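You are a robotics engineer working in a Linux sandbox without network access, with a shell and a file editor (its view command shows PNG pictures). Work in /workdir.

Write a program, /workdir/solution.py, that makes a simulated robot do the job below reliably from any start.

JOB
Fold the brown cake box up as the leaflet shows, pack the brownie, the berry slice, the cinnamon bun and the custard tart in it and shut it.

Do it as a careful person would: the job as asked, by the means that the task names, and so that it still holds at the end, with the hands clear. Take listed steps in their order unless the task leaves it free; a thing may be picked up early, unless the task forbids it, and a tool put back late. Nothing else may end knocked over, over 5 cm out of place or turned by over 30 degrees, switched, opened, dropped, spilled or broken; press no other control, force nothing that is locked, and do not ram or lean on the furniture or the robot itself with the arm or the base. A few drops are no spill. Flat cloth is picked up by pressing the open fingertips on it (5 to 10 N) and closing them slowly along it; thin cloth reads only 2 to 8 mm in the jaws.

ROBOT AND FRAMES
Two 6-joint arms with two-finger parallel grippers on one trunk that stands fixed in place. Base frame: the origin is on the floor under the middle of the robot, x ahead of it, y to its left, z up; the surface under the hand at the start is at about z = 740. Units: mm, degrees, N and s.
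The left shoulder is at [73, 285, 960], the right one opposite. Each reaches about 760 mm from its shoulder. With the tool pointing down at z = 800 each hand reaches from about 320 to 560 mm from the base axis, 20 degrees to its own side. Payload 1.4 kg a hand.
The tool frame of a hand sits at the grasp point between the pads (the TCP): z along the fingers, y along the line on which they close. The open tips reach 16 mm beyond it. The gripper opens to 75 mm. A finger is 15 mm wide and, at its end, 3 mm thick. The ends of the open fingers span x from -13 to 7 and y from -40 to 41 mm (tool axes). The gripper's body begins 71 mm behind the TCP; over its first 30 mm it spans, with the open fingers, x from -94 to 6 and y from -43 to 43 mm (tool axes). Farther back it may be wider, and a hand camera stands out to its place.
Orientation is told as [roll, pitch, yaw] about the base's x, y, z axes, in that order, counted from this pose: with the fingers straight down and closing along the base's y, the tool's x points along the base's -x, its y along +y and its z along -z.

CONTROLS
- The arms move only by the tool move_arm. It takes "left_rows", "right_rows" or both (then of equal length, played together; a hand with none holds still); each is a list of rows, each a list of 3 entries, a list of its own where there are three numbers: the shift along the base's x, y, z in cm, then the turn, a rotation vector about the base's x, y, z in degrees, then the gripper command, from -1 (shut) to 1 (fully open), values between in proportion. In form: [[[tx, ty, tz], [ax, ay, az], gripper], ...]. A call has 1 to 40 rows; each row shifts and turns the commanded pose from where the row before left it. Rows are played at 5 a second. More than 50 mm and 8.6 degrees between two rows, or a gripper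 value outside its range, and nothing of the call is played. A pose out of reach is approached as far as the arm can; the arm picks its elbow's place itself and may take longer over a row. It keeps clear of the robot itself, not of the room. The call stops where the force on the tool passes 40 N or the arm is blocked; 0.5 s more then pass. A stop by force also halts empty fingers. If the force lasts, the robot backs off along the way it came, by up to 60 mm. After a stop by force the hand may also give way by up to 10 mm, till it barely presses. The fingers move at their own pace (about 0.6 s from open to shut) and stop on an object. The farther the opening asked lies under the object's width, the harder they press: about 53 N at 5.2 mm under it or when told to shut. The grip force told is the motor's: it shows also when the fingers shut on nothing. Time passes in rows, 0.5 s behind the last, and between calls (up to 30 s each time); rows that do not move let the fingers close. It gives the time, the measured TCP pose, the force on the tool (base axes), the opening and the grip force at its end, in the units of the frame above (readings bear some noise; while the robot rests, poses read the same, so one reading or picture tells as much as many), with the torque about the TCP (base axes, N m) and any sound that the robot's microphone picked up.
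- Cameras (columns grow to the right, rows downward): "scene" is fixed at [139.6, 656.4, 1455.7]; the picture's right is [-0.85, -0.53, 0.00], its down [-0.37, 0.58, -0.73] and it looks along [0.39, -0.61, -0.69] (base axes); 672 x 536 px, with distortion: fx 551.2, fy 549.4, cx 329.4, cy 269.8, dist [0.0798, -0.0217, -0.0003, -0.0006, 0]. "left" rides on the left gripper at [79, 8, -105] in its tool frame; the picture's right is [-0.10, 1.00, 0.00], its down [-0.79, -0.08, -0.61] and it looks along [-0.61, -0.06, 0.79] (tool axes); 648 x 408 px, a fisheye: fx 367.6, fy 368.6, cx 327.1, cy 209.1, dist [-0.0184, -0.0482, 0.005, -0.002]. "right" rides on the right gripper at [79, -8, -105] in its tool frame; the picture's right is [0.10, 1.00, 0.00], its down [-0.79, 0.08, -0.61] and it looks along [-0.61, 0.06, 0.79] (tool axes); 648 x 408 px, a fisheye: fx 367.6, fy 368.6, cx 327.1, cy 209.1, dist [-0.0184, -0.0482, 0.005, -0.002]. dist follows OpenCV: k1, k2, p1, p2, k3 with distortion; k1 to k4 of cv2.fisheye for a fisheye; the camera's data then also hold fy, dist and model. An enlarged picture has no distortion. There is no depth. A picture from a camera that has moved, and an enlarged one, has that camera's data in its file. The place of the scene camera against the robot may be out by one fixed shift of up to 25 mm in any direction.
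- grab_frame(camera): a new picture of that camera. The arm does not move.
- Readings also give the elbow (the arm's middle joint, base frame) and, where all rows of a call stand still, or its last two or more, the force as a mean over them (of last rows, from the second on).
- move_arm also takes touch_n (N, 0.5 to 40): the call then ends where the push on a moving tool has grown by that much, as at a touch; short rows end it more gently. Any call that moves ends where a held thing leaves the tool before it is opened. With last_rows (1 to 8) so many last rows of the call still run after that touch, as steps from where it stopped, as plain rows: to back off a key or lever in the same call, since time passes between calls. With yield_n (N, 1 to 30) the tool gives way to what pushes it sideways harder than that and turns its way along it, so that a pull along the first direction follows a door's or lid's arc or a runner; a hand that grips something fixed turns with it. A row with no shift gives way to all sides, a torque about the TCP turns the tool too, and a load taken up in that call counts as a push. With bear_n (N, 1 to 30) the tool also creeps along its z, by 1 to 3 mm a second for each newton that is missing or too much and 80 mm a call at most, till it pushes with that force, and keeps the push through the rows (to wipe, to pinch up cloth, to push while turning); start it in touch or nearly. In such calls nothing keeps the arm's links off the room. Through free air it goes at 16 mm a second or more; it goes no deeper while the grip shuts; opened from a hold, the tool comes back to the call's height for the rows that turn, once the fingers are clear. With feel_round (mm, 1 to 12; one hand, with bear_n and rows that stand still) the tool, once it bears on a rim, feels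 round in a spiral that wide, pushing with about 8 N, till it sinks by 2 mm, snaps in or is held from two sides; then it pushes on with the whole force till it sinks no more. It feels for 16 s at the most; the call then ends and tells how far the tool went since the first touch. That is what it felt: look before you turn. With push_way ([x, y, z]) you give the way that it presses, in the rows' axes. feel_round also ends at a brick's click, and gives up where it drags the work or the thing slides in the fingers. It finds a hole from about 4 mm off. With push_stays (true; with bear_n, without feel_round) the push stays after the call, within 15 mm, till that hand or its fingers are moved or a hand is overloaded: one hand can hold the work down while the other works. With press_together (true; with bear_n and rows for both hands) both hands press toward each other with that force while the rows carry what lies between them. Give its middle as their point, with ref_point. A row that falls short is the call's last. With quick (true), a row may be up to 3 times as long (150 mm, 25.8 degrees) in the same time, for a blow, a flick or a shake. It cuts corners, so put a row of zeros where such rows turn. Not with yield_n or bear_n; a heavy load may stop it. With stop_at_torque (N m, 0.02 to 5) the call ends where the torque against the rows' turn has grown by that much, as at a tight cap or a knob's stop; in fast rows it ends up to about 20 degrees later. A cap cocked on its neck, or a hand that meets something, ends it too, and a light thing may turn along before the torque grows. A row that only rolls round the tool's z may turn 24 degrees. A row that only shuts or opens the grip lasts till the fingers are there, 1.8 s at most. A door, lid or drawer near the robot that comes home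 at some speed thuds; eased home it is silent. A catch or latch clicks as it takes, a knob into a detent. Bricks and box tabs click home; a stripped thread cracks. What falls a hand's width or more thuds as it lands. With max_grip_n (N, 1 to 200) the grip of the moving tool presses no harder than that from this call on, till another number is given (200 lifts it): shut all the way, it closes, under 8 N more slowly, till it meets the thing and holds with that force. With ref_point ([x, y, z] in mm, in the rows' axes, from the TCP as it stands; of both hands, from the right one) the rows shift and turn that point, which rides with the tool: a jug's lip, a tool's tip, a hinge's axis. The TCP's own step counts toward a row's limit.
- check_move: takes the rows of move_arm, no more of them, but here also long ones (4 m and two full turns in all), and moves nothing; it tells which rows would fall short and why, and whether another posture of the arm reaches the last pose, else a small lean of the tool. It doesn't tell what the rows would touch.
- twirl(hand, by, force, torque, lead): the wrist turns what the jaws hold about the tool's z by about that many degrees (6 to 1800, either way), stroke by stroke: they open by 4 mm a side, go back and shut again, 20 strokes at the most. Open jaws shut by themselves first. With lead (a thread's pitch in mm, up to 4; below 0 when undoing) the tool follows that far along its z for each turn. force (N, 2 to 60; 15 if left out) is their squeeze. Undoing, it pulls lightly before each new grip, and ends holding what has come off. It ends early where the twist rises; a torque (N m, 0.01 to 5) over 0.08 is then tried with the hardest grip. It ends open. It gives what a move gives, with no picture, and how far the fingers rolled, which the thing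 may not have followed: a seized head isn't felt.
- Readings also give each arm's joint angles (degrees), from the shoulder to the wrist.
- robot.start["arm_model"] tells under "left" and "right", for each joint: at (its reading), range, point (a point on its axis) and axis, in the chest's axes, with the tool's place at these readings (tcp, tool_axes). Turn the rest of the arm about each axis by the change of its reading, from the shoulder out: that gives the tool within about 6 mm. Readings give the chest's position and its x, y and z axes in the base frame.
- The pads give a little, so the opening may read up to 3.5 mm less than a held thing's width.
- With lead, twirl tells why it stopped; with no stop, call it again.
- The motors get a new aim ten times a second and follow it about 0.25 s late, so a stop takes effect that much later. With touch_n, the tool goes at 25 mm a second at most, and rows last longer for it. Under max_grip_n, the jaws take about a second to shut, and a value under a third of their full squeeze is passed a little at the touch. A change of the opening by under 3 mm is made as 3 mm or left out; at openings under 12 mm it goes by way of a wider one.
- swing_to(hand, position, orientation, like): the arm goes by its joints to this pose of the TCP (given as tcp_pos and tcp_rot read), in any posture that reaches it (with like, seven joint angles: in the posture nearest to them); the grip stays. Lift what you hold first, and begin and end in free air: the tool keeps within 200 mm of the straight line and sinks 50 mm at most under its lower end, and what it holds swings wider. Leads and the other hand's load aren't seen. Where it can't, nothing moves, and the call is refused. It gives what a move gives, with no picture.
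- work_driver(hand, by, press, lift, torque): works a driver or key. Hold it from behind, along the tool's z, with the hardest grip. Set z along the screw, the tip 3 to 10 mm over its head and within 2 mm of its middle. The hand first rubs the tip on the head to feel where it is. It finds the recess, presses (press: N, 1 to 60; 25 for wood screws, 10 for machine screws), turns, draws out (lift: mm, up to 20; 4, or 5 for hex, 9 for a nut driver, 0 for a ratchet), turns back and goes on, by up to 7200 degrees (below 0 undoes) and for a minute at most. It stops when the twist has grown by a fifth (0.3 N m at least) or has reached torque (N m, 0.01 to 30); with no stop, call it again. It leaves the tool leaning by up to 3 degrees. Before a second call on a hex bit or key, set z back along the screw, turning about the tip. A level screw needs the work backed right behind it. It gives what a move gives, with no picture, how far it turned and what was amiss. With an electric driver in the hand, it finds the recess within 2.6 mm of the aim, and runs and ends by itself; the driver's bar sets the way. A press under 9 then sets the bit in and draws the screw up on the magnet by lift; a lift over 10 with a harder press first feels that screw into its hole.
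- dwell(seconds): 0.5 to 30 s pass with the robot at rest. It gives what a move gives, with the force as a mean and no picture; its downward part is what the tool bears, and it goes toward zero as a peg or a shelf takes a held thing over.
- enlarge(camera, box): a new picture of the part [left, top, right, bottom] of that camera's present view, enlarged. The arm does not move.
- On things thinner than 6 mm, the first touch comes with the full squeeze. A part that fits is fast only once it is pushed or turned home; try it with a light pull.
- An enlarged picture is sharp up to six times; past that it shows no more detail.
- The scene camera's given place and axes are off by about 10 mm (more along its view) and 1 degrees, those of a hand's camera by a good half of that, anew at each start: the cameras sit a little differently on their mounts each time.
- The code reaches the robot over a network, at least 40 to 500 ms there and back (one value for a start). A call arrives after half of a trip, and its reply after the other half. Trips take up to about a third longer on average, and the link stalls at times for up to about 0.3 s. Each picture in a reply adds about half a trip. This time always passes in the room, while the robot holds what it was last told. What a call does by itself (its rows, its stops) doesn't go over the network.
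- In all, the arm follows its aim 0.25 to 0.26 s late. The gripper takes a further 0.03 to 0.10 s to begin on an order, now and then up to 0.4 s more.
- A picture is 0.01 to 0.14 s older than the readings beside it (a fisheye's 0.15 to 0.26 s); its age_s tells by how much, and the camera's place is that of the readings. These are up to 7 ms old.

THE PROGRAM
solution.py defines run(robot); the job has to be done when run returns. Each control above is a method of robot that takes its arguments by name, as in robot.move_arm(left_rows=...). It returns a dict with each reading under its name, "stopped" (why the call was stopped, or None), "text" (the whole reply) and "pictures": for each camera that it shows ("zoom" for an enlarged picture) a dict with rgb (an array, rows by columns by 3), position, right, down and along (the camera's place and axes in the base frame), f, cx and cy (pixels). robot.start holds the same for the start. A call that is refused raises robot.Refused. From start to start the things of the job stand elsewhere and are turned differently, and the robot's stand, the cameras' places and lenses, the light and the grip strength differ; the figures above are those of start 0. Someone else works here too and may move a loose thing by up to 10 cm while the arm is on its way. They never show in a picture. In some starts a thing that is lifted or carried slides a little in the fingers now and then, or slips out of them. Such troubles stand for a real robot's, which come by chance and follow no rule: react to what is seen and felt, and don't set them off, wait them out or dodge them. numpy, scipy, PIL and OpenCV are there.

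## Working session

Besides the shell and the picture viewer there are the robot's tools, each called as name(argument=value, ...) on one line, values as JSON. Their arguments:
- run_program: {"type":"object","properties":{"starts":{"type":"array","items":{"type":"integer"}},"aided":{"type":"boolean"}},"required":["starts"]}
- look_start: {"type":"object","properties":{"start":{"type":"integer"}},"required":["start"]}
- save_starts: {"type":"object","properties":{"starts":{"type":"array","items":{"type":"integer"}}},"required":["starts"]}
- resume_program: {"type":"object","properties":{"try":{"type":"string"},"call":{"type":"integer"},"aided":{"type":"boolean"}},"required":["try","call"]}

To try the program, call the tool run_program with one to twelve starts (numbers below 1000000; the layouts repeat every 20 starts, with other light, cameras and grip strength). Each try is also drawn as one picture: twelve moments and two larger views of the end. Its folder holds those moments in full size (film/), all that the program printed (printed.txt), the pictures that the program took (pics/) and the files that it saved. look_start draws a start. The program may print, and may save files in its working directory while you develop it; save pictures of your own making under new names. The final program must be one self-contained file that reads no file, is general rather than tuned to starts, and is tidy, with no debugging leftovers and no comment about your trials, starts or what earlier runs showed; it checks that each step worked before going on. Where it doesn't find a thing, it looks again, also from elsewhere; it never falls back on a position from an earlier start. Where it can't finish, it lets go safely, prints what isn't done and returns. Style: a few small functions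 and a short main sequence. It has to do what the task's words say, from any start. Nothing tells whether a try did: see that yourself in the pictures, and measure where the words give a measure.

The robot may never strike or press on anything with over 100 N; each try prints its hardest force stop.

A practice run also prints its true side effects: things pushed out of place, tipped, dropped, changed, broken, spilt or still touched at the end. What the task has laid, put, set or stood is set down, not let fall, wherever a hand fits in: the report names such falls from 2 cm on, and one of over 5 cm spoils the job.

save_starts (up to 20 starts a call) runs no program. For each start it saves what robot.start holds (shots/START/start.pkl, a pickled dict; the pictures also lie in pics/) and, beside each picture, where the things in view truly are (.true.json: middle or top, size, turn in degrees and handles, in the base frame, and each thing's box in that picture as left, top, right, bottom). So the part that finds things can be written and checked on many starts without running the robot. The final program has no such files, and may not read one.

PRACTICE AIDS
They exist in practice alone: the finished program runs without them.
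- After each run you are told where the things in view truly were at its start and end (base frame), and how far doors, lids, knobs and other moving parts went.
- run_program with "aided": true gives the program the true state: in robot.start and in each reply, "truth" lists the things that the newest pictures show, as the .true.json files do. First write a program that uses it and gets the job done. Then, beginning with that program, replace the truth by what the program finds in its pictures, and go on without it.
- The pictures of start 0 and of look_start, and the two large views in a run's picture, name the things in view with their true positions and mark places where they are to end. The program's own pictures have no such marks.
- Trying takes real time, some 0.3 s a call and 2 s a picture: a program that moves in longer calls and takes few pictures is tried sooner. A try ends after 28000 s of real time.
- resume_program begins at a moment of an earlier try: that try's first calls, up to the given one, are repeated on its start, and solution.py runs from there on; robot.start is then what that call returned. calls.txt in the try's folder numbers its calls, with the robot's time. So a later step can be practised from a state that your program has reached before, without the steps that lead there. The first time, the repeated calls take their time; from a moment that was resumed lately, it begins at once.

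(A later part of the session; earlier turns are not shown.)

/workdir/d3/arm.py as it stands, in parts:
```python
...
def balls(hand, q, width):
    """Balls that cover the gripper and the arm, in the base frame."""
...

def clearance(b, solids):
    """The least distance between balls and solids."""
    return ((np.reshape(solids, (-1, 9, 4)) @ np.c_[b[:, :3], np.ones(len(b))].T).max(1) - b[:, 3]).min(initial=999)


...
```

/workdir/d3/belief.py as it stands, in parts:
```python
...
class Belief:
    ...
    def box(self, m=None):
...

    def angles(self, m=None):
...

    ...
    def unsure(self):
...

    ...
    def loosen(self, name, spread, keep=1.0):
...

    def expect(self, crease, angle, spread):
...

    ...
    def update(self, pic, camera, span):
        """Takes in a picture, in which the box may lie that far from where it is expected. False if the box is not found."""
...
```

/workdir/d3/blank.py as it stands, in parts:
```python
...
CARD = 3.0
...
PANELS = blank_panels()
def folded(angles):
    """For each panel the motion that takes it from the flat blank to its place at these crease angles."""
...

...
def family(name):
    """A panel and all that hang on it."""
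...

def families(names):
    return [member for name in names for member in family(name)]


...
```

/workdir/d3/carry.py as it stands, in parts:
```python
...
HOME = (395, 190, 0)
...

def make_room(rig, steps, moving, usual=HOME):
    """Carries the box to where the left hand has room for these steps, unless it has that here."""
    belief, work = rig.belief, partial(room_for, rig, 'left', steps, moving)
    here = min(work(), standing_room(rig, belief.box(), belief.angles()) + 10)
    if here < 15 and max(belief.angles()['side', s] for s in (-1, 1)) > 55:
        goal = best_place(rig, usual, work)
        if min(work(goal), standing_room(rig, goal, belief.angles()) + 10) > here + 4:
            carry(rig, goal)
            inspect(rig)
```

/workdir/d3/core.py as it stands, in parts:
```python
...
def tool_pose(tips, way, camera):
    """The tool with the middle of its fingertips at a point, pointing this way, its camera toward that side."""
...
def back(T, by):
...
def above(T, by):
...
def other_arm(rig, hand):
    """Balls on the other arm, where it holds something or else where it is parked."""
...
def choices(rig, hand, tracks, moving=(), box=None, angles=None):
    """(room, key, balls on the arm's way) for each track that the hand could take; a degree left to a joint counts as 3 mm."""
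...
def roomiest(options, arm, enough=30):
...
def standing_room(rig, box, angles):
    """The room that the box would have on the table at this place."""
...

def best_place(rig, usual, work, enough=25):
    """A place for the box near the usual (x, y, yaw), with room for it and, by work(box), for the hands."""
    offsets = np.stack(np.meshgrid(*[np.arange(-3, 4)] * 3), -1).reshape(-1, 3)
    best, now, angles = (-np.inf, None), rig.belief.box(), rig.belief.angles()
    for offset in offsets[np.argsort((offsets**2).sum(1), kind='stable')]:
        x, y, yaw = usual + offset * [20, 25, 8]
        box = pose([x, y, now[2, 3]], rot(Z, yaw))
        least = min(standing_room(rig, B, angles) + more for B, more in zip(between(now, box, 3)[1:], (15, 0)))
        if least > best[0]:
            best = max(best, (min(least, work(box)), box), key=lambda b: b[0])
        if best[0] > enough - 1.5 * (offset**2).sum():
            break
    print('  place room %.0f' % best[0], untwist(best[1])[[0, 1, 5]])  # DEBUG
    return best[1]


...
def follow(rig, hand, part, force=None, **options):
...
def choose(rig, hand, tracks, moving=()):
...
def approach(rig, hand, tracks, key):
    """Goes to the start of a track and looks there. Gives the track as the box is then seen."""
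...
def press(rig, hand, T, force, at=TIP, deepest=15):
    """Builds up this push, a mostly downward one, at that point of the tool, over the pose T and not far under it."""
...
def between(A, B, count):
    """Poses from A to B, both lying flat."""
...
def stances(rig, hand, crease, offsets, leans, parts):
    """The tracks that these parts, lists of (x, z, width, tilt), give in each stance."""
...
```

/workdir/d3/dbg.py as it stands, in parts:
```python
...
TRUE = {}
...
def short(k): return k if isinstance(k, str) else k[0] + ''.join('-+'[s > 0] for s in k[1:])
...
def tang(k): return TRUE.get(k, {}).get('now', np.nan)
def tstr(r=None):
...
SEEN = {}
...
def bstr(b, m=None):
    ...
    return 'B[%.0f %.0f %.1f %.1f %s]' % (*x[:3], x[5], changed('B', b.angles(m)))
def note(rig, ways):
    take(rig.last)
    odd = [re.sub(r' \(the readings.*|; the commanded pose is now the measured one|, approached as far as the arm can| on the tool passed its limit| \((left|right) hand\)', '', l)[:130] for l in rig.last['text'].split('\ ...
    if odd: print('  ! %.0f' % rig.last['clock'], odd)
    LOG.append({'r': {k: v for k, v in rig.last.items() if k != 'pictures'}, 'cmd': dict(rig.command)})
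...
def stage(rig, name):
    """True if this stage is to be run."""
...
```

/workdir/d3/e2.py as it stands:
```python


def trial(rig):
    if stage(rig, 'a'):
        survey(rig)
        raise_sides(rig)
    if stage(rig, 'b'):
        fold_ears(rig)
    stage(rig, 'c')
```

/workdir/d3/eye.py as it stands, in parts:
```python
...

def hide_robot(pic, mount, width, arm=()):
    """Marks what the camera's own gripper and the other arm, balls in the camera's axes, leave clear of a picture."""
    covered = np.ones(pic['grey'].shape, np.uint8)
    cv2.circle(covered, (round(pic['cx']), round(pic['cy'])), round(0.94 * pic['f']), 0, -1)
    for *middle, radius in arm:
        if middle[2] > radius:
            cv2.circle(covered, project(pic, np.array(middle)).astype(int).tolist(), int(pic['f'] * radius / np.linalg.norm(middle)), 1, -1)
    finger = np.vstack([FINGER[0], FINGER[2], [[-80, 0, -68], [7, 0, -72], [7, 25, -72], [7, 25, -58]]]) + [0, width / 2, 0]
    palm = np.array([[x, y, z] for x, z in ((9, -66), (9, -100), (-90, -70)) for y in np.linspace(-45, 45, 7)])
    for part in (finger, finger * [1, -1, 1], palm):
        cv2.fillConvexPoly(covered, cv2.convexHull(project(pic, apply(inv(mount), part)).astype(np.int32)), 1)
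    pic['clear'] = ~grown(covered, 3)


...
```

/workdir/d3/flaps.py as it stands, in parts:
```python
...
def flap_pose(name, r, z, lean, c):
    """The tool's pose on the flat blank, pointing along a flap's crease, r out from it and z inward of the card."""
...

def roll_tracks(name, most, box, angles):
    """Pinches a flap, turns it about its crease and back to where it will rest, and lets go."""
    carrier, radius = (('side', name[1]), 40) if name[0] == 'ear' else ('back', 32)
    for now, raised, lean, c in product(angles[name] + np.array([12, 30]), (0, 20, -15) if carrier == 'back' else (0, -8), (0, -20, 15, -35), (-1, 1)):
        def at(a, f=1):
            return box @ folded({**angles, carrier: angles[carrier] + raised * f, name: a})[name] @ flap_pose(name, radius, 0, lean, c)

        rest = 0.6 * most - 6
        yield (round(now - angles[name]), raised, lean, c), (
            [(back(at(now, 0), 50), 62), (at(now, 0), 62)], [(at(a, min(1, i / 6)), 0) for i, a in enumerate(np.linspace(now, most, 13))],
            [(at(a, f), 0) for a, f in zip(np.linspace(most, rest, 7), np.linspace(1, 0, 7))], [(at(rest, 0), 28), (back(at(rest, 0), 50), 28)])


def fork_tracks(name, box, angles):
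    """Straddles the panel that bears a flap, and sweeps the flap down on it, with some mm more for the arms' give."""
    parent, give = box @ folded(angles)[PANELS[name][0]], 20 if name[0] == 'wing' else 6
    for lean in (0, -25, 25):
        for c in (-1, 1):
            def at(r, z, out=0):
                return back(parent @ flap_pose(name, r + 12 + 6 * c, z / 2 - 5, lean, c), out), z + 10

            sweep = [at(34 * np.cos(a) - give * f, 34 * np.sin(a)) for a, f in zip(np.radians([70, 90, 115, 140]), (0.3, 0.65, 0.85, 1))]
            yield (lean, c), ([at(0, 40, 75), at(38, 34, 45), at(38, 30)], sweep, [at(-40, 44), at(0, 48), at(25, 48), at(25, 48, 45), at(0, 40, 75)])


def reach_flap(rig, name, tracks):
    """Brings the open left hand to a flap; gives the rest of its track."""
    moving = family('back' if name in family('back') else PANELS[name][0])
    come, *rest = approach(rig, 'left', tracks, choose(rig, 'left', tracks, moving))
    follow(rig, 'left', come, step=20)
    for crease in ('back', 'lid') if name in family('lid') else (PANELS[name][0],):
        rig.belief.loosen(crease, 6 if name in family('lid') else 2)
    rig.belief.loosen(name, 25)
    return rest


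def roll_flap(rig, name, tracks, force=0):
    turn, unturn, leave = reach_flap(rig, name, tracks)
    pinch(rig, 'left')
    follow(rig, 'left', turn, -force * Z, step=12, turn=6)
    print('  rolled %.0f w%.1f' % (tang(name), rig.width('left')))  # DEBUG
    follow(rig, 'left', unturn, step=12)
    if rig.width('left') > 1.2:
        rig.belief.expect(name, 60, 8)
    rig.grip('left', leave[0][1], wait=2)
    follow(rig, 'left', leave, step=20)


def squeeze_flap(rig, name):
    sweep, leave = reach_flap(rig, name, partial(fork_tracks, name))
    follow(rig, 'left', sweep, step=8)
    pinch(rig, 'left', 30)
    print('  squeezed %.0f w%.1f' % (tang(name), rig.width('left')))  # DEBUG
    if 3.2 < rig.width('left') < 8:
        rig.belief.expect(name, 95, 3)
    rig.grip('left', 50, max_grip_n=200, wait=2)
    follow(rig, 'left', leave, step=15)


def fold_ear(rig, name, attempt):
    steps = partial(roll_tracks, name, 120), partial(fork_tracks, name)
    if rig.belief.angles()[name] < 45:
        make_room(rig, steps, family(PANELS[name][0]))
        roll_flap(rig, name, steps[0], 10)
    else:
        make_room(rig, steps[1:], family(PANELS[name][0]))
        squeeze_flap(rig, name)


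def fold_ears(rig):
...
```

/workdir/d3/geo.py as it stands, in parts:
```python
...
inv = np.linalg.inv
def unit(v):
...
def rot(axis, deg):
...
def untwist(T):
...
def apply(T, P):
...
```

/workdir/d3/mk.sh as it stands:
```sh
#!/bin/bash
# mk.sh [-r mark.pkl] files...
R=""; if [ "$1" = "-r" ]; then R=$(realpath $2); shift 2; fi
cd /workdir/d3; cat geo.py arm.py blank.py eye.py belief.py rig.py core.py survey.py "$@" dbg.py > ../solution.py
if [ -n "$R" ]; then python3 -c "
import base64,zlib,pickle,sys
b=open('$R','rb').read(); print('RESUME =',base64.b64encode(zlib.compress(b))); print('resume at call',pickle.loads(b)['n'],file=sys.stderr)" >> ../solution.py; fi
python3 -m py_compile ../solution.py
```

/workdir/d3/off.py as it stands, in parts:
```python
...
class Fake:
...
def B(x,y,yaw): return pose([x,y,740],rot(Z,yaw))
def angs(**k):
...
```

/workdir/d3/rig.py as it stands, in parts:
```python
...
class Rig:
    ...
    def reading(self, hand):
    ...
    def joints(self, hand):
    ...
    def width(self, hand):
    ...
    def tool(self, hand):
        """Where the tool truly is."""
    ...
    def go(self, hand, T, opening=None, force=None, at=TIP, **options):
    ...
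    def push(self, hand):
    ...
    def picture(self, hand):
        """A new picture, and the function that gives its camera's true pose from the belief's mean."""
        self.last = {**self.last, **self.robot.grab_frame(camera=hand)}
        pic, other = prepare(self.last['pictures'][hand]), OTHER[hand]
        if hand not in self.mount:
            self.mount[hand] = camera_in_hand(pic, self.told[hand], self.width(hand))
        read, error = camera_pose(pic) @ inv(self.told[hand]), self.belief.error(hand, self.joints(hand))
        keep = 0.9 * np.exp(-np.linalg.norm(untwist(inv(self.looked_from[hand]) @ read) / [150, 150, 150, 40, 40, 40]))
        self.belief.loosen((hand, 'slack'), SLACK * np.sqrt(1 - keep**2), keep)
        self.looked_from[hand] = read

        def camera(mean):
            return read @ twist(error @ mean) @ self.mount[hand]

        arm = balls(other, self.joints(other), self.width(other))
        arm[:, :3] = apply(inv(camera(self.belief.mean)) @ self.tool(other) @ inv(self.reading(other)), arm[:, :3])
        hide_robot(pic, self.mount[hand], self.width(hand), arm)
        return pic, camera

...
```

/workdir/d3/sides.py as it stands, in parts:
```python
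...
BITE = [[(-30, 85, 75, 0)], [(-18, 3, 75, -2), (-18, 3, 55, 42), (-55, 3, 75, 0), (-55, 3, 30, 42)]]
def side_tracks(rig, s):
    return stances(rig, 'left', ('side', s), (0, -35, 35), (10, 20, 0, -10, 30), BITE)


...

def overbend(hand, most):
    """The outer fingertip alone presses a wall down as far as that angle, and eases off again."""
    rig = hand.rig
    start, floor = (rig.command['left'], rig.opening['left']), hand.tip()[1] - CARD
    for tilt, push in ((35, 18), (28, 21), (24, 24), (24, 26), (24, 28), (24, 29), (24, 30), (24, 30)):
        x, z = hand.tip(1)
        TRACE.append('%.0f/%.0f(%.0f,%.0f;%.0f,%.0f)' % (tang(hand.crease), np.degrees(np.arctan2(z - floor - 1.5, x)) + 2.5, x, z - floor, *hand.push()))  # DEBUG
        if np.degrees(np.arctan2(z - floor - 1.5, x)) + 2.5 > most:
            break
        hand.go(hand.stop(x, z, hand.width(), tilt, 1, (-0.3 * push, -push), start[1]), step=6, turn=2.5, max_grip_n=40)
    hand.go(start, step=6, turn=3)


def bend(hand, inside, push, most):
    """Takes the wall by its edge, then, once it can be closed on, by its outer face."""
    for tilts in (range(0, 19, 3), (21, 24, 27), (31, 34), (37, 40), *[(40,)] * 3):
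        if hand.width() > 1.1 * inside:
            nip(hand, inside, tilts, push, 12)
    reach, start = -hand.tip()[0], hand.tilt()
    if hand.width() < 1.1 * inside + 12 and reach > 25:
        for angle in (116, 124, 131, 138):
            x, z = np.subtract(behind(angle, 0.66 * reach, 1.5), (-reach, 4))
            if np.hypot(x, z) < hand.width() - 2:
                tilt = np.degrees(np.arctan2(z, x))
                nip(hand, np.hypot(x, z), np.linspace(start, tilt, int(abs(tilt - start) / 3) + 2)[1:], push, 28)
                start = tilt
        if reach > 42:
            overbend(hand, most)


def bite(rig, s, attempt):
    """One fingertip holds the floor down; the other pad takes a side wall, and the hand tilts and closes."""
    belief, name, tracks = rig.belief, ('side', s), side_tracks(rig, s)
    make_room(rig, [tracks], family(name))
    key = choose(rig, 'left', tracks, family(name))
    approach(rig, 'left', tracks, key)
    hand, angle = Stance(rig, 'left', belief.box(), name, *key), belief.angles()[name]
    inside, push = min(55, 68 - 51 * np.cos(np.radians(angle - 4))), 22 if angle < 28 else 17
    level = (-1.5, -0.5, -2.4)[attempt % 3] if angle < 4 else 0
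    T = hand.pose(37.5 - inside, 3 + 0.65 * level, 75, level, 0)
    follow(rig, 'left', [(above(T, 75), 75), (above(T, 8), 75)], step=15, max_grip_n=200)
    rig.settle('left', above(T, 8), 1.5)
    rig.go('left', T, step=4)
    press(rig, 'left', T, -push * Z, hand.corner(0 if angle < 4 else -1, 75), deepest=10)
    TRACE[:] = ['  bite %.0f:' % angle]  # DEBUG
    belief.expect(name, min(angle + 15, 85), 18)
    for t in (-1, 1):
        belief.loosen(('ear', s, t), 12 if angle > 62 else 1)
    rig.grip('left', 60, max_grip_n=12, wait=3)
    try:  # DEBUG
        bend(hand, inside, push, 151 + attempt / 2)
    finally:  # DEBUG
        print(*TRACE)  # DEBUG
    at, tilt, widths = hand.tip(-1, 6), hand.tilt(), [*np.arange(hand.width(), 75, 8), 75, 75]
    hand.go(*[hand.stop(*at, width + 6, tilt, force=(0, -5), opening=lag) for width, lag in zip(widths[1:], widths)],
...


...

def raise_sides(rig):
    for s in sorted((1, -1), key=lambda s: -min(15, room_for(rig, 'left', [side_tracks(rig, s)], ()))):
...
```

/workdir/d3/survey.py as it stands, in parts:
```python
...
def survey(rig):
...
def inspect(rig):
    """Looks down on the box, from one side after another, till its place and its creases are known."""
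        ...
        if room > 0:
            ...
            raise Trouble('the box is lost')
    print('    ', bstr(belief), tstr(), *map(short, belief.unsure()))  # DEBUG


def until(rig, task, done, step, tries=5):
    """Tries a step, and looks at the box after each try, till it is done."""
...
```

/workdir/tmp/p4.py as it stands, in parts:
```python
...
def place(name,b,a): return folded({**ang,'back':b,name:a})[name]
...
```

View /workdir/tmp/a.png

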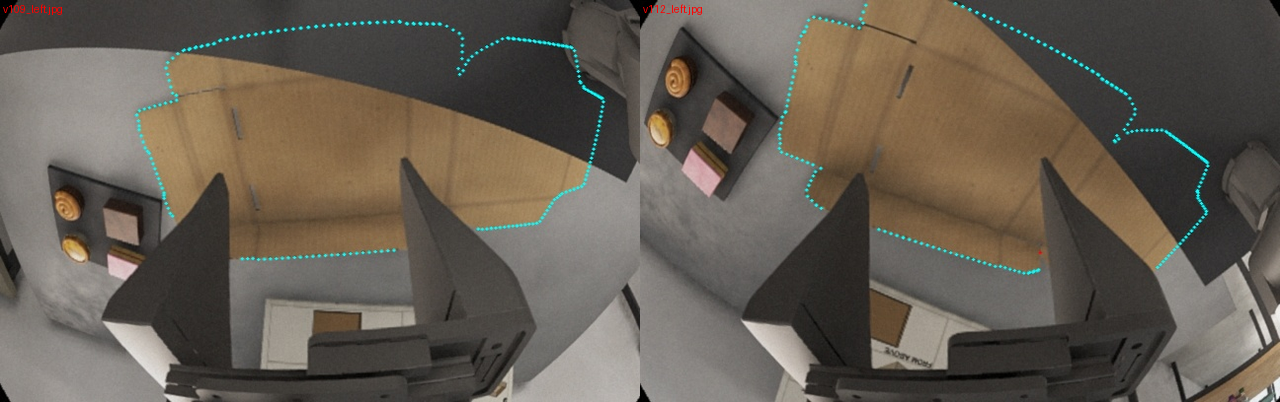

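```bash
cd /workdir
python3 - <<'E'
import re
def sub(f,a,b,n=1):
    s=open('d3/'+f).read(); assert a in s,(f,a); open('d3/'+f,'w').write(s.replace(a,b) if n==0 else s.replace(a,b,n))
def cut(f,a,b,new=''):
    s=open('d3/'+f).read(); i=s.index(a); j=s.index(b,i) if b else len(s); open('d3/'+f,'w').write(s[:i]+new+s[j:])
sub('rig.py',"""        arm = balls(other, self.joints(other), self.width(other))
        arm[:, :3] = apply(inv(camera(self.belief.mean)) @ self.tool(other) @ inv(self.reading(other)), arm[:, :3])
        hide_robot(pic, self.mount[hand], self.width(hand), arm)""","""        body = np.vstack([balls(other, self.joints(other), self.width(other)), CHEST])
        body[:, :3] = apply(inv(camera(self.belief.mean)), body[:, :3])
        hide_robot(pic, self.mount[hand], self.width(hand), body)""")
sub('eye.py','def hide_robot(pic, mount, width, arm=()):','def hide_robot(pic, mount, width, body):')
sub('eye.py',"gripper and the other arm, balls in","gripper and the rest of the robot, balls in")
sub('eye.py',"for *middle, radius in arm:","for *middle, radius in body:")
sub('arm.py',"\n\n\ndef clearance","\nCHEST = np.array([[x, y, 825, 22] for x in range(0, 151, 25) for y in range(-425, 426, 25)])\n\n\ndef clearance")
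sub('blank.py',"def families(names):",'''def wall_of(name):
    """The wall that a panel hangs on."""
    return name if PANELS[name][0] == 'floor' else wall_of(PANELS[name][0])


def families(names):''')
sub('core.py','def best_place(rig, usual, work, enough=25):','def best_place(rig, usual, work, enough=25, turn=8):')
sub('core.py','''    offsets = np.stack(np.meshgrid(*[np.arange(-3, 4)] * 3), -1).reshape(-1, 3)''','''    offsets = np.array(list(product(range(-3, 4), range(-3, 4), range(-3, 4) if turn else [0])))''')
sub('core.py','offset * [20, 25, 8]','offset * [20, 25, turn]')
cut('carry.py','def make_room',None,'''def drag_tracks(goal, box, angles):
    for turn, lean in product(range(0, 360, 45), (0, 20)):
        way = rot(Z, turn) @ X
        grasp = tool_pose([0, 20, CARD], -Z - np.tan(np.radians(lean)) * way, way)
        yield (turn, lean), ([(above(box @ grasp, 110), 60), (box @ grasp, 60)], [(B @ grasp, 60) for B in between(box, goal, 6)], [(above(goal @ grasp, 80), 60)])


def drag(rig, goal):
    """The left hand presses on the floor of the box and slides it to a place."""
    tracks = partial(drag_tracks, goal)
    come, way, leave = approach(rig, 'left', tracks, choose(rig, 'left', tracks))
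    follow(rig, 'left', [(above(come[-1][0], 5), 60)], step=20)
    press(rig, 'left', come[-1][0], -16 * Z)
    sunk = (rig.tool('left') - come[-1][0])[2, 3]
    rig.belief.mean[rig.belief.at['box']] = untwist(goal)
    rig.belief.loosen('box', [25, 25, 0, 0, 0, 6])
    follow(rig, 'left', [(above(T, sunk), width) for T, width in way], 6 * unit((way[-1][0] - way[0][0])[:3, 3]) - 16 * Z, step=10)
    follow(rig, 'left', leave, step=20)


def make_room(rig, steps, moving, usual=HOME):
    """Brings the box to where the left hand has room for these steps, unless it has that here."""
    belief, work = rig.belief, partial(room_for, rig, 'left', steps, moving)
    here, walled = min(work(), standing_room(rig, belief.box(), belief.angles()) + 15), max(belief.angles()['side', s] for s in (-1, 1)) > 55
    if here < 15:
        goal = best_place(rig, usual, work) if walled else best_place(rig, (*usual[:2], untwist(belief.box())[5]), work, turn=0)
        if min(work(goal), standing_room(rig, goal, belief.angles()) + 15) > here + 4:
            (carry if walled else drag)(rig, goal)
            inspect(rig)
''')
cut('sides.py','def overbend','def bend')
sub('sides.py','''        if reach > 42:
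            overbend(hand, most)
''','')
sub('sides.py','def bend(hand, inside, push, most):','def bend(hand, inside, push):')
sub('sides.py','bend(hand, inside, push, 151 + attempt / 2)','bend(hand, inside, push)')
sub('sides.py','''    for t in (-1, 1):
        belief.loosen(('ear', s, t), 12 if angle > 62 else 1)
''','')
cut('sides.py','def raise_sides',None,'''def crease_tracks(most, box, angles):
    """Pinches the far side wall and lays it well over the floor."""
    for lean, c in product((0, 15, -15, 30), (-1, 1)):
        turn = [(box @ folded({('side', 1): a})['side', 1] @ tool_pose([110, 0, 1.5], rot(Z, lean) @ -X, c * Y), 0) for a in np.linspace(97, most, 9)]
        T = turn[0][0]
        yield (lean, c), ([(back(T, 60), 75), (T, 75)], turn, turn[::-1], [(T, 40), (back(T, 60), 40)])


def crease_far_side(rig, attempt):
    tracks = partial(crease_tracks, min(151 + attempt, 154))
    make_room(rig, [tracks], family(('side', 1)))
    roll_flap(rig, ('side', 1), tracks, 12)


def raise_sides(rig):
    def past(s, angle):
        return lambda: rig.belief.angles()['side', s] > angle

    until(rig, 'raise the right side wall', past(1, 66), partial(bite, rig, 1), 10)
    until(rig, 'crease the right side wall', past(1, 86.5), partial(crease_far_side, rig))
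    until(rig, 'raise the left side wall', past(-1, 73), partial(bite, rig, -1), 10)
''')
cut('flaps.py','def reach_flap','def roll_flap','''def reach_flap(rig, name, tracks):
    """Brings the open left hand to a flap; gives the rest of its track."""
    moving = family(wall_of(name))
    come, *rest = approach(rig, 'left', tracks, choose(rig, 'left', tracks, moving))
    follow(rig, 'left', come, step=20)
    for crease in moving:
        rig.belief.loosen(crease, 25 if crease == name else 7 if crease in ('back', 'lid') or PANELS[crease][0] == name else 1)
    return rest


''')
sub('flaps.py',"def roll_flap(rig, name, tracks, force=0):","def roll_flap(rig, name, tracks, force=0, rest=60):")
sub('flaps.py',"rig.belief.expect(name, 60, 8)","rig.belief.expect(name, rest, 8)")
sub('sides.py',"tracks, 12)\n\n\ndef raise","tracks, 12, 88)\n\n\ndef raise")
sub('flaps.py',"""  rolled %.0f w%.1f' % (tang(name), rig.width('left')))""","""  rolled %.0f w%.1f' % (tang(name), rig.width('left')), rig.push('left').round())""")
E
cat > tmp/p9.py <<'E'
import os; os.environ['MODS']='geo arm blank eye belief rig core survey carry sides flaps'
exec(open('d3/off.py').read())
rig=Fake()
for most in (151,154):
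    print(most,[ (p,'%.0f%s'%roomiest(choices(rig,'left',partial(crease_tracks,most),family(('side',1)),B(*p),{**angs(),('side',1):70}),other_arm(rig,'left'))[:2]) for p in ((395,190,0),(440,190,0),(350,190,0),(395,190,-20),(395,100,0),(440,240,0),(395,190,20))])
print(roomiest(choices(rig,'left',partial(drag_tracks,B(395,140,0)),(),B(455,45,0),angs()),other_arm(rig,'left'))[:2])
E
python3 tmp/p9.py; d3/mk.sh carry.py sides.py flaps.py e2.py
```

```text
151 [((395, 190, 0), '21(0, 1)'), ((440, 190, 0), '21(0, -1)'), ((350, 190, 0), '12(-15, 1)'), ((395, 190, -20), '21(0, 1)'), ((395, 100, 0), '21(0, 1)'), ((440, 240, 0), '21(0, -1)'), ((395, 190, 20), '21(0, 1)')]
154 [((395, 190, 0), '18(0, 1)'), ((440, 190, 0), '18(0, -1)'), ((350, 190, 0), '8(-15, 1)'), ((395, 190, -20), '15(30, 1)'), ((395, 100, 0), '18(0, 1)'), ((440, 240, 0), '18(0, -1)'), ((395, 190, 20), '18(0, 1)')]
(np.float64(37.14890411164805), (45, 0))
```

```bash
cd /workdir; sed -i "s/25 if crease == name else 7 if crease in ('back', 'lid') or PANELS\[crease\]\[0\] == name else 1/25 if crease == name else 12 if PANELS[crease][0] == name else 7 if crease in ('back', 'lid') else 1/" d3/flaps.py; python3 - <<'E'
s=open('/workdir/d3/survey.py').read()
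s=s.replace("print('    ', bstr(belief), tstr(), *map(short, belief.unsure()))  # DEBUG","compare(belief)  # DEBUG")
open('/workdir/d3/survey.py','w').write(s)
s=open('/workdir/d3/dbg.py').read()
s=s.replace("def note(rig, ways):",'''def compare(b):
    out = [(k, a) for k, a in b.angles().items() if abs(a - SEEN.get(('C', k), 0)) > 3 or abs(a - tang(k)) > 4]
    SEEN.update({('C', k): a for k, a in out})
    x, t = b.mean[b.at['box']], TRUE.get('box', {})
    off = np.r_[x[:2], x[5]] - [*t.get('centre', [0, 0])[:2], t.get('yaw', 0)]
    print('    ', *['%s=%.0f/%.0f' % (short(k), a, tang(k)) for k, a in out], *['?' + short(k) for k in b.unsure()], '' if np.abs(off * [1, 1, 4]).max() < 18 else 'OFF %s' % off.round())
def note(rig, ways):''')
open('/workdir/d3/dbg.py','w').write(s)
E
d3/mk.sh carry.py sides.py flaps.py e2.py
```

```text
(no output)
```

run_program(starts=[27,24], aided=true)

```text
start 27: the program ran to its end; ended at 808 s after 376 calls; force stops 1, the hardest at 40 N; side effects: none; picture: runs/072_start27/film.png
truly, at the start (base frame, mm): brown cake box middle [458.0, 45.0, 741.0], turned -2.0 degrees; brownie middle [534.0, -316.0, 759.0], turned -176.0 degrees; brown cake box inside top [458.0, 47.0, 743.0], turned -2.0 degrees; berry slice middle [445.0, -317.0, 759.0], turned 178.0 degrees; cinnamon bun middle [533.0, -222.0, 761.0], turned -159.0 degrees; custard tart middle [445.0, -224.0, 759.0], turned -179.0 degrees; brown cake box left side middle [346.0, 49.0, 741.0], turned to 0.0 degrees (shut 90.0, open 0.0); brown cake box left back ear middle [350.0, 165.0, 741.0], turned to 0.0 degrees (shut 90.0, open 0.0); brown cake box left front ear middle [343.0, -69.0, 741.0], turned to -0.0 degrees (shut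 90.0, open 0.0); serving slate middle [489.0, -270.0, 744.0], turned -179.0 degrees; brown cake box inner wall middle [453.0, -129.0, 741.0], turned to 0.0 degrees (shut 90.0, open 0.0); brown cake box back wall middle [462.0, 163.0, 741.0], turned to -0.0 degrees (shut 90.0, open 0.0); brown cake box front wall middle [455.0, -72.0, 741.0], turned to -0.0 degrees (shut 90.0, open 0.0); brown cake box wall top middle [454.0, -101.0, 741.0], turned to -0.0 degrees (shut 90.0, open 0.0); brown cake box left lid wing middle [363.0, 281.0, 741.0], turned to 0.0 degrees (shut 90.0, open 0.0); brown cake box lid middle [465.0, 275.0, 741.0], turned to 0.0 degrees (shut 90.0, open 0.0)
truly, at the end (base frame, mm): brown cake box middle [493.0, 441.0, 742.0], turned -11.0 degrees; brownie middle [542.0, -323.0, 759.0], turned -173.0 degrees; brown cake box inside top [493.0, 442.0, 743.0], turned -11.0 degrees; berry slice middle [453.0, -329.0, 759.0], turned -179.0 degrees; cinnamon bun middle [534.0, -229.0, 761.0], turned -156.0 degrees; custard tart middle [447.0, -237.0, 759.0], turned -176.0 degrees; brown cake box left back ear middle [443.0, 553.0, 774.0], turned to 64.0 degrees (shut 90.0, open 0.0); brown cake box left side middle [400.0, 460.0, 766.0], turned to 70.9 degrees (shut 90.0, open 0.0); brown cake box back wall middle [516.0, 556.0, 741.0], turned to 0.0 degrees (shut 90.0, open 0.0); brown cake box right side middle [580.0, 423.0, 767.0], turned to 84.8 degrees (shut 90.0, open 0.0); brown cake box left front ear middle [403.0, 354.0, 774.0], turned to 59.2 degrees (shut 90.0, open 0.0); brown cake box right back ear middle [609.0, 536.0, 766.0], turned to -11.9 degrees (shut 90.0, open 0.0); brown cake box front wall middle [470.0, 326.0, 742.0],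 turned to -0.0 degrees (shut 90.0, open 0.0); brown cake box lid middle [538.0, 666.0, 741.0], turned to -0.0 degrees (shut 90.0, open 0.0); brown cake box left lid wing middle [439.0, 689.0, 742.0], turned to 0.1 degrees (shut 90.0, open 0.0); brown cake box right front ear middle [563.0, 308.0, 766.0], turned to -11.7 degrees (shut 90.0, open 0.0)
truly, parts that move: brown cake box left side turns from 90 (shut) to 0 (open) degrees: 0 at the start, 0 to 132.8 on the way, 70.9 at the end; brown cake box left back ear turns from 90 (shut) to 0 (open) degrees: 0 at the start, 0 to 115.1 on the way, 64 at the end; brown cake box left front ear turns from 90 (shut) to 0 (open) degrees: -0 at the start, -0 to 115.5 on the way, 59.2 at the end; brown cake box inner wall turns from 90 (shut) to 0 (open) degrees: 0 at the start, 0 to 0 on the way, -0 at the end; brown cake box back wall turns from 90 (shut) to 0 (open) degrees: -0 at the start, -0.3 to 0.3 on the way, 0 at the end; brown cake box front wall turns from 90 (shut) to 0 (open) degrees: -0 at the start, -0 to 0.4 on the way, -0 at the end; brown cake box wall top turns from 90 (shut) to 0 (open) degrees: -0 at the start, -0 to -0 on the way, 0 at the end; brown cake box left lid wing turns from 90 (shut) to 0 (open) degrees: 0 at the start, 0 to 0.1 on the way, 0.1 at the end
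== mark a call 0 0s T[458 45 741 -2.0 ]
edge 227.0 slate [ 484. -277.   90.] 2 (True, True, True, True, True) B[452 43 739.5 -1.6 ]
  place room 35 [395.  190.   -1.6]
  room 42 (90, 0)
     
  room 35 (0, -1, 10)
  bite -0: 27 40 18 18 18 18 18
     side+=17/18 
  ! 114 ['stopped in row 2: the force at 40 N']
  bite 16: 43 56 58
Another try to raise the right side wall: the left hand ran into something.
     side+=24/28 
  bite 26: 54 68 77 76 75 75 75
     side+=42/41 
  bite 42: 69 84 96 108 114 117 117 122 126
     side+=69/70 
  room 20 (0, 1)
  rolled 147 w4.0 [  1.  -0. -19.]
     side+=81/80 ear+-=-10/-9 ear++=-9/-9 
  rolled 148 w3.8 [ -0.   2. -17.]
     side+=84/84 
  rolled 148 w4.0 [  2.   3. -17.]
     
  room 22 (-35, -1, 30)
  bite -0: 0 0 0 0 0 0 0
     ear+-=-13/-12 
  bite 0: 0 0 0 0 0 0 0
     
  bite 1: 24 12 12 12 12 12 12
     side-=15/12 
  bite 13: 38 50 56 53 53 53 53
     side-=25/25 
  bite 25: 52 66 74 69 70 69 69
     side-=35/37 
  bite 36: 69 83 94 104 111 117
     side-=61/60 
  bite 61: 89 102 113 119 124 128 133
     side-=73/73 
== mark b call 258 486s T[405 182 742 -3.0 side-=73 side+=85 ear++=-12 ear+-=-12]
  place room 6 [435. 240.   8.]
  room 34 (12, 0, 0, -1)
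  rolled 115 w2.0 [ -1.   0. -13.]
     ear-+=61/58 ear++=-12/-12 
  room 46 (0, -1)
Another try to fold an ear in: the left hand missed the card.
     ear-+=57/58 
Another try to fold an ear in: the left hand missed the card.
     
  room 34 (0, 1)
Another try to fold an ear in: the left hand missed the card.
     
Another try to fold an ear in: the left hand missed the card.
     
  squeezed 112 w4.5
     ear-+=94/64 
  place room 6 [375. 165.  24.]
  room 38 (12, 0, 15, -1)
  rolled 116 w2.0 [  1.  -0. -14.]
     ear--=59/59 ear-+=94/64 
  place room 41 [395. 190.   0.]
  room 50 (0, -1, 25, 1)
     ear-+=94/64 
  room 42 (0, -1)
Another try to fold an ear in: the left hand missed the card.
     ear-+=93/64 
Another try to fold an ear in: the left hand missed the card.
     ear-+=92/64 
Another try to fold an ear in: the left hand missed the card.
     ear-+=91/64 
Another try to fold an ear in: the left hand missed the card.
     ear-+=90/64 
Another try to fold an ear in: the left hand missed the card.
     ear-+=89/64 
Another try to fold an ear in: the left hand missed the card.
     ear-+=88/64 
CRASH Trouble('could not fold an ear in') [('fold_ears', 1291), ('until', 1032)] T[493 441 742 -11.0 ear-+=64 ear--=59]

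start 24: the program ran to its end; ended at 806 s after 426 calls; force stops 1, the hardest at 42 N; side effects: none; picture: runs/072_start24/film.png
truly, at the start (base frame, mm): brown cake box middle [300.0, 149.0, 741.0], turned 22.0 degrees; brownie middle [419.0, -92.0, 759.0], turned -3.0 degrees; brown cake box inside top [299.0, 151.0, 743.0], turned 22.0 degrees; berry slice middle [508.0, -101.0, 759.0], turned -9.0 degrees; cinnamon bun middle [410.0, -186.0, 761.0], turned 14.0 degrees; custard tart middle [498.0, -193.0, 759.0], turned -6.0 degrees; brown cake box left side middle [196.0, 107.0, 741.0], turned to 0.0 degrees (shut 90.0, open 0.0); brown cake box left front ear middle [240.0, -2.0, 741.0], turned to -0.0 degrees (shut 90.0, open 0.0); brown cake box front wall middle [344.0, 40.0, 741.0], turned to -0.0 degrees (shut 90.0, open 0.0); brown cake box inner wall middle [365.0, -13.0, 741.0], turned to -0.0 degrees (shut 90.0, open 0.0); brown cake box wall top middle [354.0, 13.0, 741.0], turned to -0.0 degrees (shut 90.0, open 0.0); serving slate middle [459.0, -143.0, 744.0], turned -6.0 degrees; brown cake box left back ear middle [153.0, 216.0, 741.0], turned to 0.0 degrees (shut 90.0, open 0.0); brown cake box back wall middle [256.0, 258.0, 741.0], turned to -0.0 degrees (shut 90.0, open 0.0); brown cake box right side middle [404.0, 191.0, 741.0], turned to 0.0 degrees (shut 90.0, open 0.0); brown cake box right front ear middle [448.0, 82.0, 741.0], turned to -0.0 degrees (shut 90.0, open 0.0)
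truly, at the end (base frame, mm): brown cake box middle [412.0, 427.0, 742.0], turned 4.0 degrees; brownie middle [419.0, -92.0, 759.0], turned -3.0 degrees; brown cake box inside top [411.0, 429.0, 743.0], turned 4.0 degrees; berry slice middle [508.0, -101.0, 759.0], turned -9.0 degrees; cinnamon bun middle [410.0, -186.0, 761.0], turned 14.0 degrees; custard tart middle [498.0, -193.0, 759.0], turned -6.0 degrees; brown cake box left back ear middle [339.0, 508.0, 775.0], turned to 95.9 degrees (shut 90.0, open 0.0); brown cake box left side middle [317.0, 421.0, 766.0], turned to 72.0 degrees (shut 90.0, open 0.0); brown cake box right side middle [500.0, 433.0, 767.0], turned to 85.0 degrees (shut 90.0, open 0.0); brown cake box right back ear middle [498.0, 549.0, 766.0], turned to -9.8 degrees (shut 90.0, open 0.0); brown cake box back wall middle [404.0, 544.0, 742.0], turned to 0.0 degrees (shut 90.0, open 0.0); brown cake box left front ear middle [348.0, 320.0, 774.0], turned to 60.4 degrees (shut 90.0, open 0.0); brown cake box lid middle [397.0, 656.0, 741.0], turned to 0.0 degrees (shut 90.0, open 0.0); brown cake box right front ear middle [513.0, 316.0, 766.0], turned to -10.3 degrees (shut 90.0, open 0.0); brown cake box front wall middle [419.0, 310.0, 742.0], turned to -0.0 degrees (shut 90.0, open 0.0); leaflet middle [612.0, 335.0, 873.0], turned -84.0 degrees
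truly, parts that move: brown cake box left side turns from 90 (shut) to 0 (open) degrees: 0 at the start, 0 to 133.1 on the way, 72 at the end; brown cake box left front ear turns from 90 (shut) to 0 (open) degrees: -0 at the start, -0 to 119.4 on the way, 60.4 at the end; brown cake box front wall turns from 90 (shut) to 0 (open) degrees: -0 at the start, -0.1 to 1.5 on the way, -0 at the end; brown cake box inner wall turns from 90 (shut) to 0 (open) degrees: -0 at the start, -0 to -0 on the way, 0 at the end; brown cake box wall top turns from 90 (shut) to 0 (open) degrees: -0 at the start, -0 to 0.1 on the way, 0.1 at the end; brown cake box left back ear turns from 90 (shut) to 0 (open) degrees: 0 at the start, 0 to 172 on the way, 95.9 at the end; brown cake box back wall turns from 90 (shut) to 0 (open) degrees: -0 at the start, -1.8 to 0.8 on the way, 0 at the end; brown cake box right side turns from 90 (shut) to 0 (open) degrees: 0 at the start, 0 to 149.1 on the way, 85 at the end
== mark a call 0 0s T[300 149 741 22.0 ]
edge 152.0 slate [ 471.3 -148.9   82.9] 2 (True, True, True, True, True) B[311 144 739.8 21.4 ]
  room 35 (0, 1, 10)
  bite -0: 27 8 8 8 8 8 8
     side+=8/8 
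  ! 83 ['stopped in row 1: the force at 42 N']
  bite 8: 30 42 48 51 51 51
Another try to raise the right side wall: the left hand ran into something.
     side+=22/24 
  bite 24: 50 61 63 68 68 69 69
     side+=36/36 
  room 33 (-35, 1, 10)
  bite 37: 66 82 94 106 112 116
     side+=61/61 
  bite 61: 88 103 114 119 122 125 131
     side+=72/72 
  room 20 (0, 1)
  rolled 147 w4.3 [ -1.  -1. -20.]
     side+=81/81 ear+-=-7/-8 ear++=-8/-8 
  rolled 148 w4.1 [  2.   2. -18.]
     side+=84/84 
  rolled 148 w4.3 [  2.   1. -18.]
     ear+-=-11/-11 
  place room 14 [415. 190.  -8.]
  rolled 149 w4.6 [  0.   2. -18.]
     side+=87/87 ear++=-12/-12 
  place room 27 [395. 190.   0.]
  room 30 (0, 1, 25, 1)
     
  room 29 (-35, -1, 30)
  bite 0: 0 0 0 0 0 0 0
     
  bite 1: 0 0 0 0 0 0 0
     
  bite 1: 3 3 3 3 3 3 3
     side-=4/3 
  bite 3: 28 39 44 17 17 17 17
     side-=19/17 
  bite 18: 43 55 63 58 59 59 59
     side-=29/30 
  bite 30: 54 65 65 72 72 72 72
     side-=36/38 
  bite 39: 70 84 96 107 114 120
     side-=62/62 
  bite 62: 91 105 113 120 124 129
     side-=71/71 
  bite 72: 97 110 120 126 133
     side-=74/75 
== mark b call 324 540s T[395 195 742 5.0 side-=75 side+=85 ear+-=-12 ear++=-12]
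  place room 6 [415. 190.   0.]
  room 34 (12, 0, 0, -1)
  rolled 118 w2.2 [-0.  1. -6.]
     ear-+=59/60 
  room 41 (0, -1)
Another try to fold an ear in: the left hand missed the card.
     
  place room 28 [395. 190.   0.]
  room 47 (0, -1, 25, 1)
     side-=71/70 
  room 35 (0, -1)
Another try to fold an ear in: the left hand missed the card.
     
  squeezed 172 w6.0
     ear-+=96/96 
  place room 6 [395. 240.   0.]
  room 34 (12, 0, 0, -1)
  rolled 119 w2.2 [ -1.  -4. -10.]
     ear--=61/60 
  room 45 (0, -1)
Another try to fold an ear in: the left hand missed the card.
     
Another try to fold an ear in: the left hand missed the card.
     
Another try to fold an ear in: the left hand missed the card.
     
Another try to fold an ear in: the left hand missed the card.
     
Another try to fold an ear in: the left hand missed the card.
     
Another try to fold an ear in: the left hand missed the card.
     
CRASH Trouble('could not fold an ear in') [('fold_ears', 1291), ('until', 1032)] T[412 427 742 4.0 side-=72 ear--=60 ear-+=96 ear++=-10]
```

```bash
cd /workdir
cat > tmp/ed.py <<'E'
import re
def sub(f,a,b,n=1):
    s=open('/workdir/d3/'+f).read(); assert a in s,(f,a); open('/workdir/d3/'+f,'w').write(s.replace(a,b) if n==0 else s.replace(a,b,n))
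def cut(f,a,b,new=''):
    s=open('/workdir/d3/'+f).read(); i=s.index(a); j=s.index(b,i) if b else len(s); open('/workdir/d3/'+f,'w').write(s[:i]+new+s[j:])
E
python3 - <<'E'
exec(open('tmp/ed.py').read())
cut('flaps.py','def roll_tracks','def fork_tracks','''def roll_tracks(name, mosts, box, angles):
    """Pinches a flap, turns it about its crease and back to where it will rest, and lets go."""
    carrier, radius = (('side', name[1]), 46) if name[0] == 'ear' else ('back', 32)
    for most, ahead, raised, lean, c in product(mosts, (12, 30), (0, 20, -15) if carrier == 'back' else (0, -8), (0, -20, 15, -35), (-1, 1)):
        def at(a, f=1):
            return box @ folded({**angles, carrier: angles[carrier] + raised * f, name: a})[name] @ flap_pose(name, radius + 2 * c, 0, lean, c)

        now, rest = angles[name] + ahead, 0.6 * most - 6
        yield (most, ahead, raised, lean, c), (
            [(back(at(now, 0), 50), 62), (at(now, 0), 62)], [(at(a, min(1, i / 6)), 0) for i, a in enumerate(np.linspace(now, most, 13))],
            [(at(a, f), 0) for a, f in zip(np.linspace(most, rest, 7), np.linspace(1, 0, 7))], [(at(rest, 0), 28), (back(at(rest, 0), 50), 28)])


''')
sub('flaps.py',"def roll_flap(rig, name, tracks, force=0, rest=60):","def roll_flap(rig, name, tracks, force=0):")
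sub('flaps.py',"""    if rig.width('left') > 1.2:
        rig.belief.expect(name, rest, 8)
""","")
sub('flaps.py',"""    for crease in moving:
        rig.belief.loosen(crease, 25 if crease == name else 12 if PANELS[crease][0] == name else 7 if crease in ('back', 'lid') else 1)""",
"""    for crease in moving:
        rig.belief.loosen(crease, 12 if PANELS[crease][0] == name else 7 if crease in ('back', 'lid') else 1.5)
    now = rig.belief.angles()[name]
    rig.belief.expect(name, (now + 95) / 2, abs(95 - now) / 4 + 6)""")
sub('flaps.py',"""    if 3.2 < rig.width('left') < 8:
        rig.belief.expect(name, 95, 3)
""","")
cut('flaps.py','def fold_ear(',None,'''def fold_ear(rig, name, attempt):
    tracks = partial(roll_tracks, name, (166,) if rig.belief.angles()[name] > 45 else (166, 120))
    make_room(rig, [tracks], family(wall_of(name)))
    roll_flap(rig, name, tracks, 10)


def fold_ears(rig):
    for name in product(['ear'], (-1, 1), (1, -1)):
        until(rig, 'fold an ear in', lambda: rig.belief.angles()[name] > 85.5, partial(fold_ear, rig, name), 7)
''')
sub('sides.py',"tracks, 12, 88)","tracks, 12)")
sub('sides.py',"""    for tilts in (range(0, 19, 3), (21, 24, 27), (31, 34), (37, 40), *[(40,)] * 3):
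        if""","""    for tilts in (range(0, 19, 3), (21, 24, 27), (31, 34), (37, 40), *[(40,)] * 3)[:7 if steep else 3]:
        if""")
sub('sides.py','def bend(hand, inside, push):','def bend(hand, inside, push, steep):')
sub('sides.py','bend(hand, inside, push)\n','bend(hand, inside, push, angle > 28)\n')
sub('sides.py','if hand.width() < 1.1 * inside + 12 and reach > 25:','if steep and hand.width() < 1.1 * inside + 12 and reach > 25:')
sub('sides.py','(-1.5, -0.5, -2.4)[attempt % 3]','(-1.7, -2.8, -0.6, -3.6)[attempt % 4]')
sub('sides.py','''np.linspace(97, most, 9)]
        T = turn[0][0]
        yield (lean, c), ([(back(T, 60), 75), (T, 75)], turn, turn[::-1], [(T, 40), (back(T, 60), 40)])''','''np.linspace(97, most, 9)]
        T = turn[0][0]
        yield (lean, c), ([(back(T, 60), 75), (T, 75)], turn, turn[::-1], [(T, 40), (back(T, 60), 40)])''')
sub('sides.py',"tool_pose([110, 0, 1.5]","tool_pose([106, 0, 1.5]")
sub('sides.py',"min(151 + attempt, 154)","158")
E
cat > tmp/p9.py <<'E'
import os; os.environ['MODS']='geo arm blank eye belief rig core survey carry sides flaps'
exec(open('d3/off.py').read())
rig=Fake(); arm=other_arm(rig,'left')
for place in ((395,190,0),(395,240,0),(360,190,0),(430,190,0),(395,140,0),(395,190,20),(395,190,-20)):
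    box=B(*place); out=[]
    for name in product(['ear'], (-1, 1), (1, -1)):
        for mosts,a in (((166,120),-12*(name[1]>0)),((166,),60)):
            A=angs(); A['side',1]=88; A['side',-1]=74; A[name]=a
            if name[2]<0: A['ear',name[1],1]=88
            r=roomiest(choices(rig,'left',partial(roll_tracks,name,mosts),family(('side',name[1])),box,A),arm)
            out.append('%.0f%s'%(r[0],'*' if r[1] and r[1][0]==120 else ''))
    A={**angs(),('side',1):70}
    out.append('| cr %.0f'%roomiest(choices(rig,'left',partial(crease_tracks,158),family(('side',1)),box,A),arm)[0])
    for s in (1,-1): out.append('| '+' '.join('%.0f'%roomiest(choices(rig,'left',stances(rig,'left',('side',s),(0,-35,35),(l,),BITE),family(('side',s)),box,A),arm)[0] for l in (0,10,20,30)))
    print(place,*out)
E
python3 tmp/p9.py
```

```text
(395, 190, 0) 36 36 36 36 37 37 8 37 | cr 8 | 35 36 35 34 | 9 6 13 26
(395, 240, 0) 36 36 36 36 37 37 25 37 | cr -1 | 35 36 35 34 | 10 7 12 18
(360, 190, 0) 32 32 32 32 37 37 17* 37 | cr -1 | 35 36 35 34 | 27 27 27 27
(430, 190, 0) 36 36 36 36 37 37 13 37 | cr 8 | 35 36 35 34 | -inf -inf -inf -inf
(395, 140, 0) 36 36 32 32 37 37 -7 37 | cr 8 | 35 36 35 34 | 6 2 13 31
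(395, 190, 20) 19 32 36* 0 37 37 -7 37 | cr 8 | 35 36 35 34 | 20 31 35 34
(395, 190, -20) 36 36 19 32 37 37 37 37 | cr -1 | 35 36 35 34 | -inf -inf -inf -inf
```

```bash
cd /workdir; python3 - <<'E'
exec(open('tmp/ed.py').read())
sub('sides.py',"crease_tracks, 158","crease_tracks, 153")
sub('sides.py',"tool_pose([106, 0, 1.5]","tool_pose([108, 0, 1.5]")
sub('sides.py',"tracks, 12)","tracks, 22)")
sub('sides.py',"(10, 20, 0, -10, 30)","(10, 20, 0)")
sub('flaps.py',"""    follow(rig, 'left', turn, -force * Z, step=12, turn=6)
""","""    follow(rig, 'left', turn[:-3], -min(force, 10) * Z, step=12, turn=6)
    follow(rig, 'left', turn[-3:], -force * Z, step=12, turn=6)
""")
open('d3/e2.py','w').write('''

def trial(rig):
    if stage(rig, 'a'):
        survey(rig)
        raise_sides(rig)
    if stage(rig, 'b'):
        fold_ears(rig)
    stage(rig, 'c')
''')
E
d3/mk.sh carry.py sides.py flaps.py e2.py
```

```text
(no output)
```

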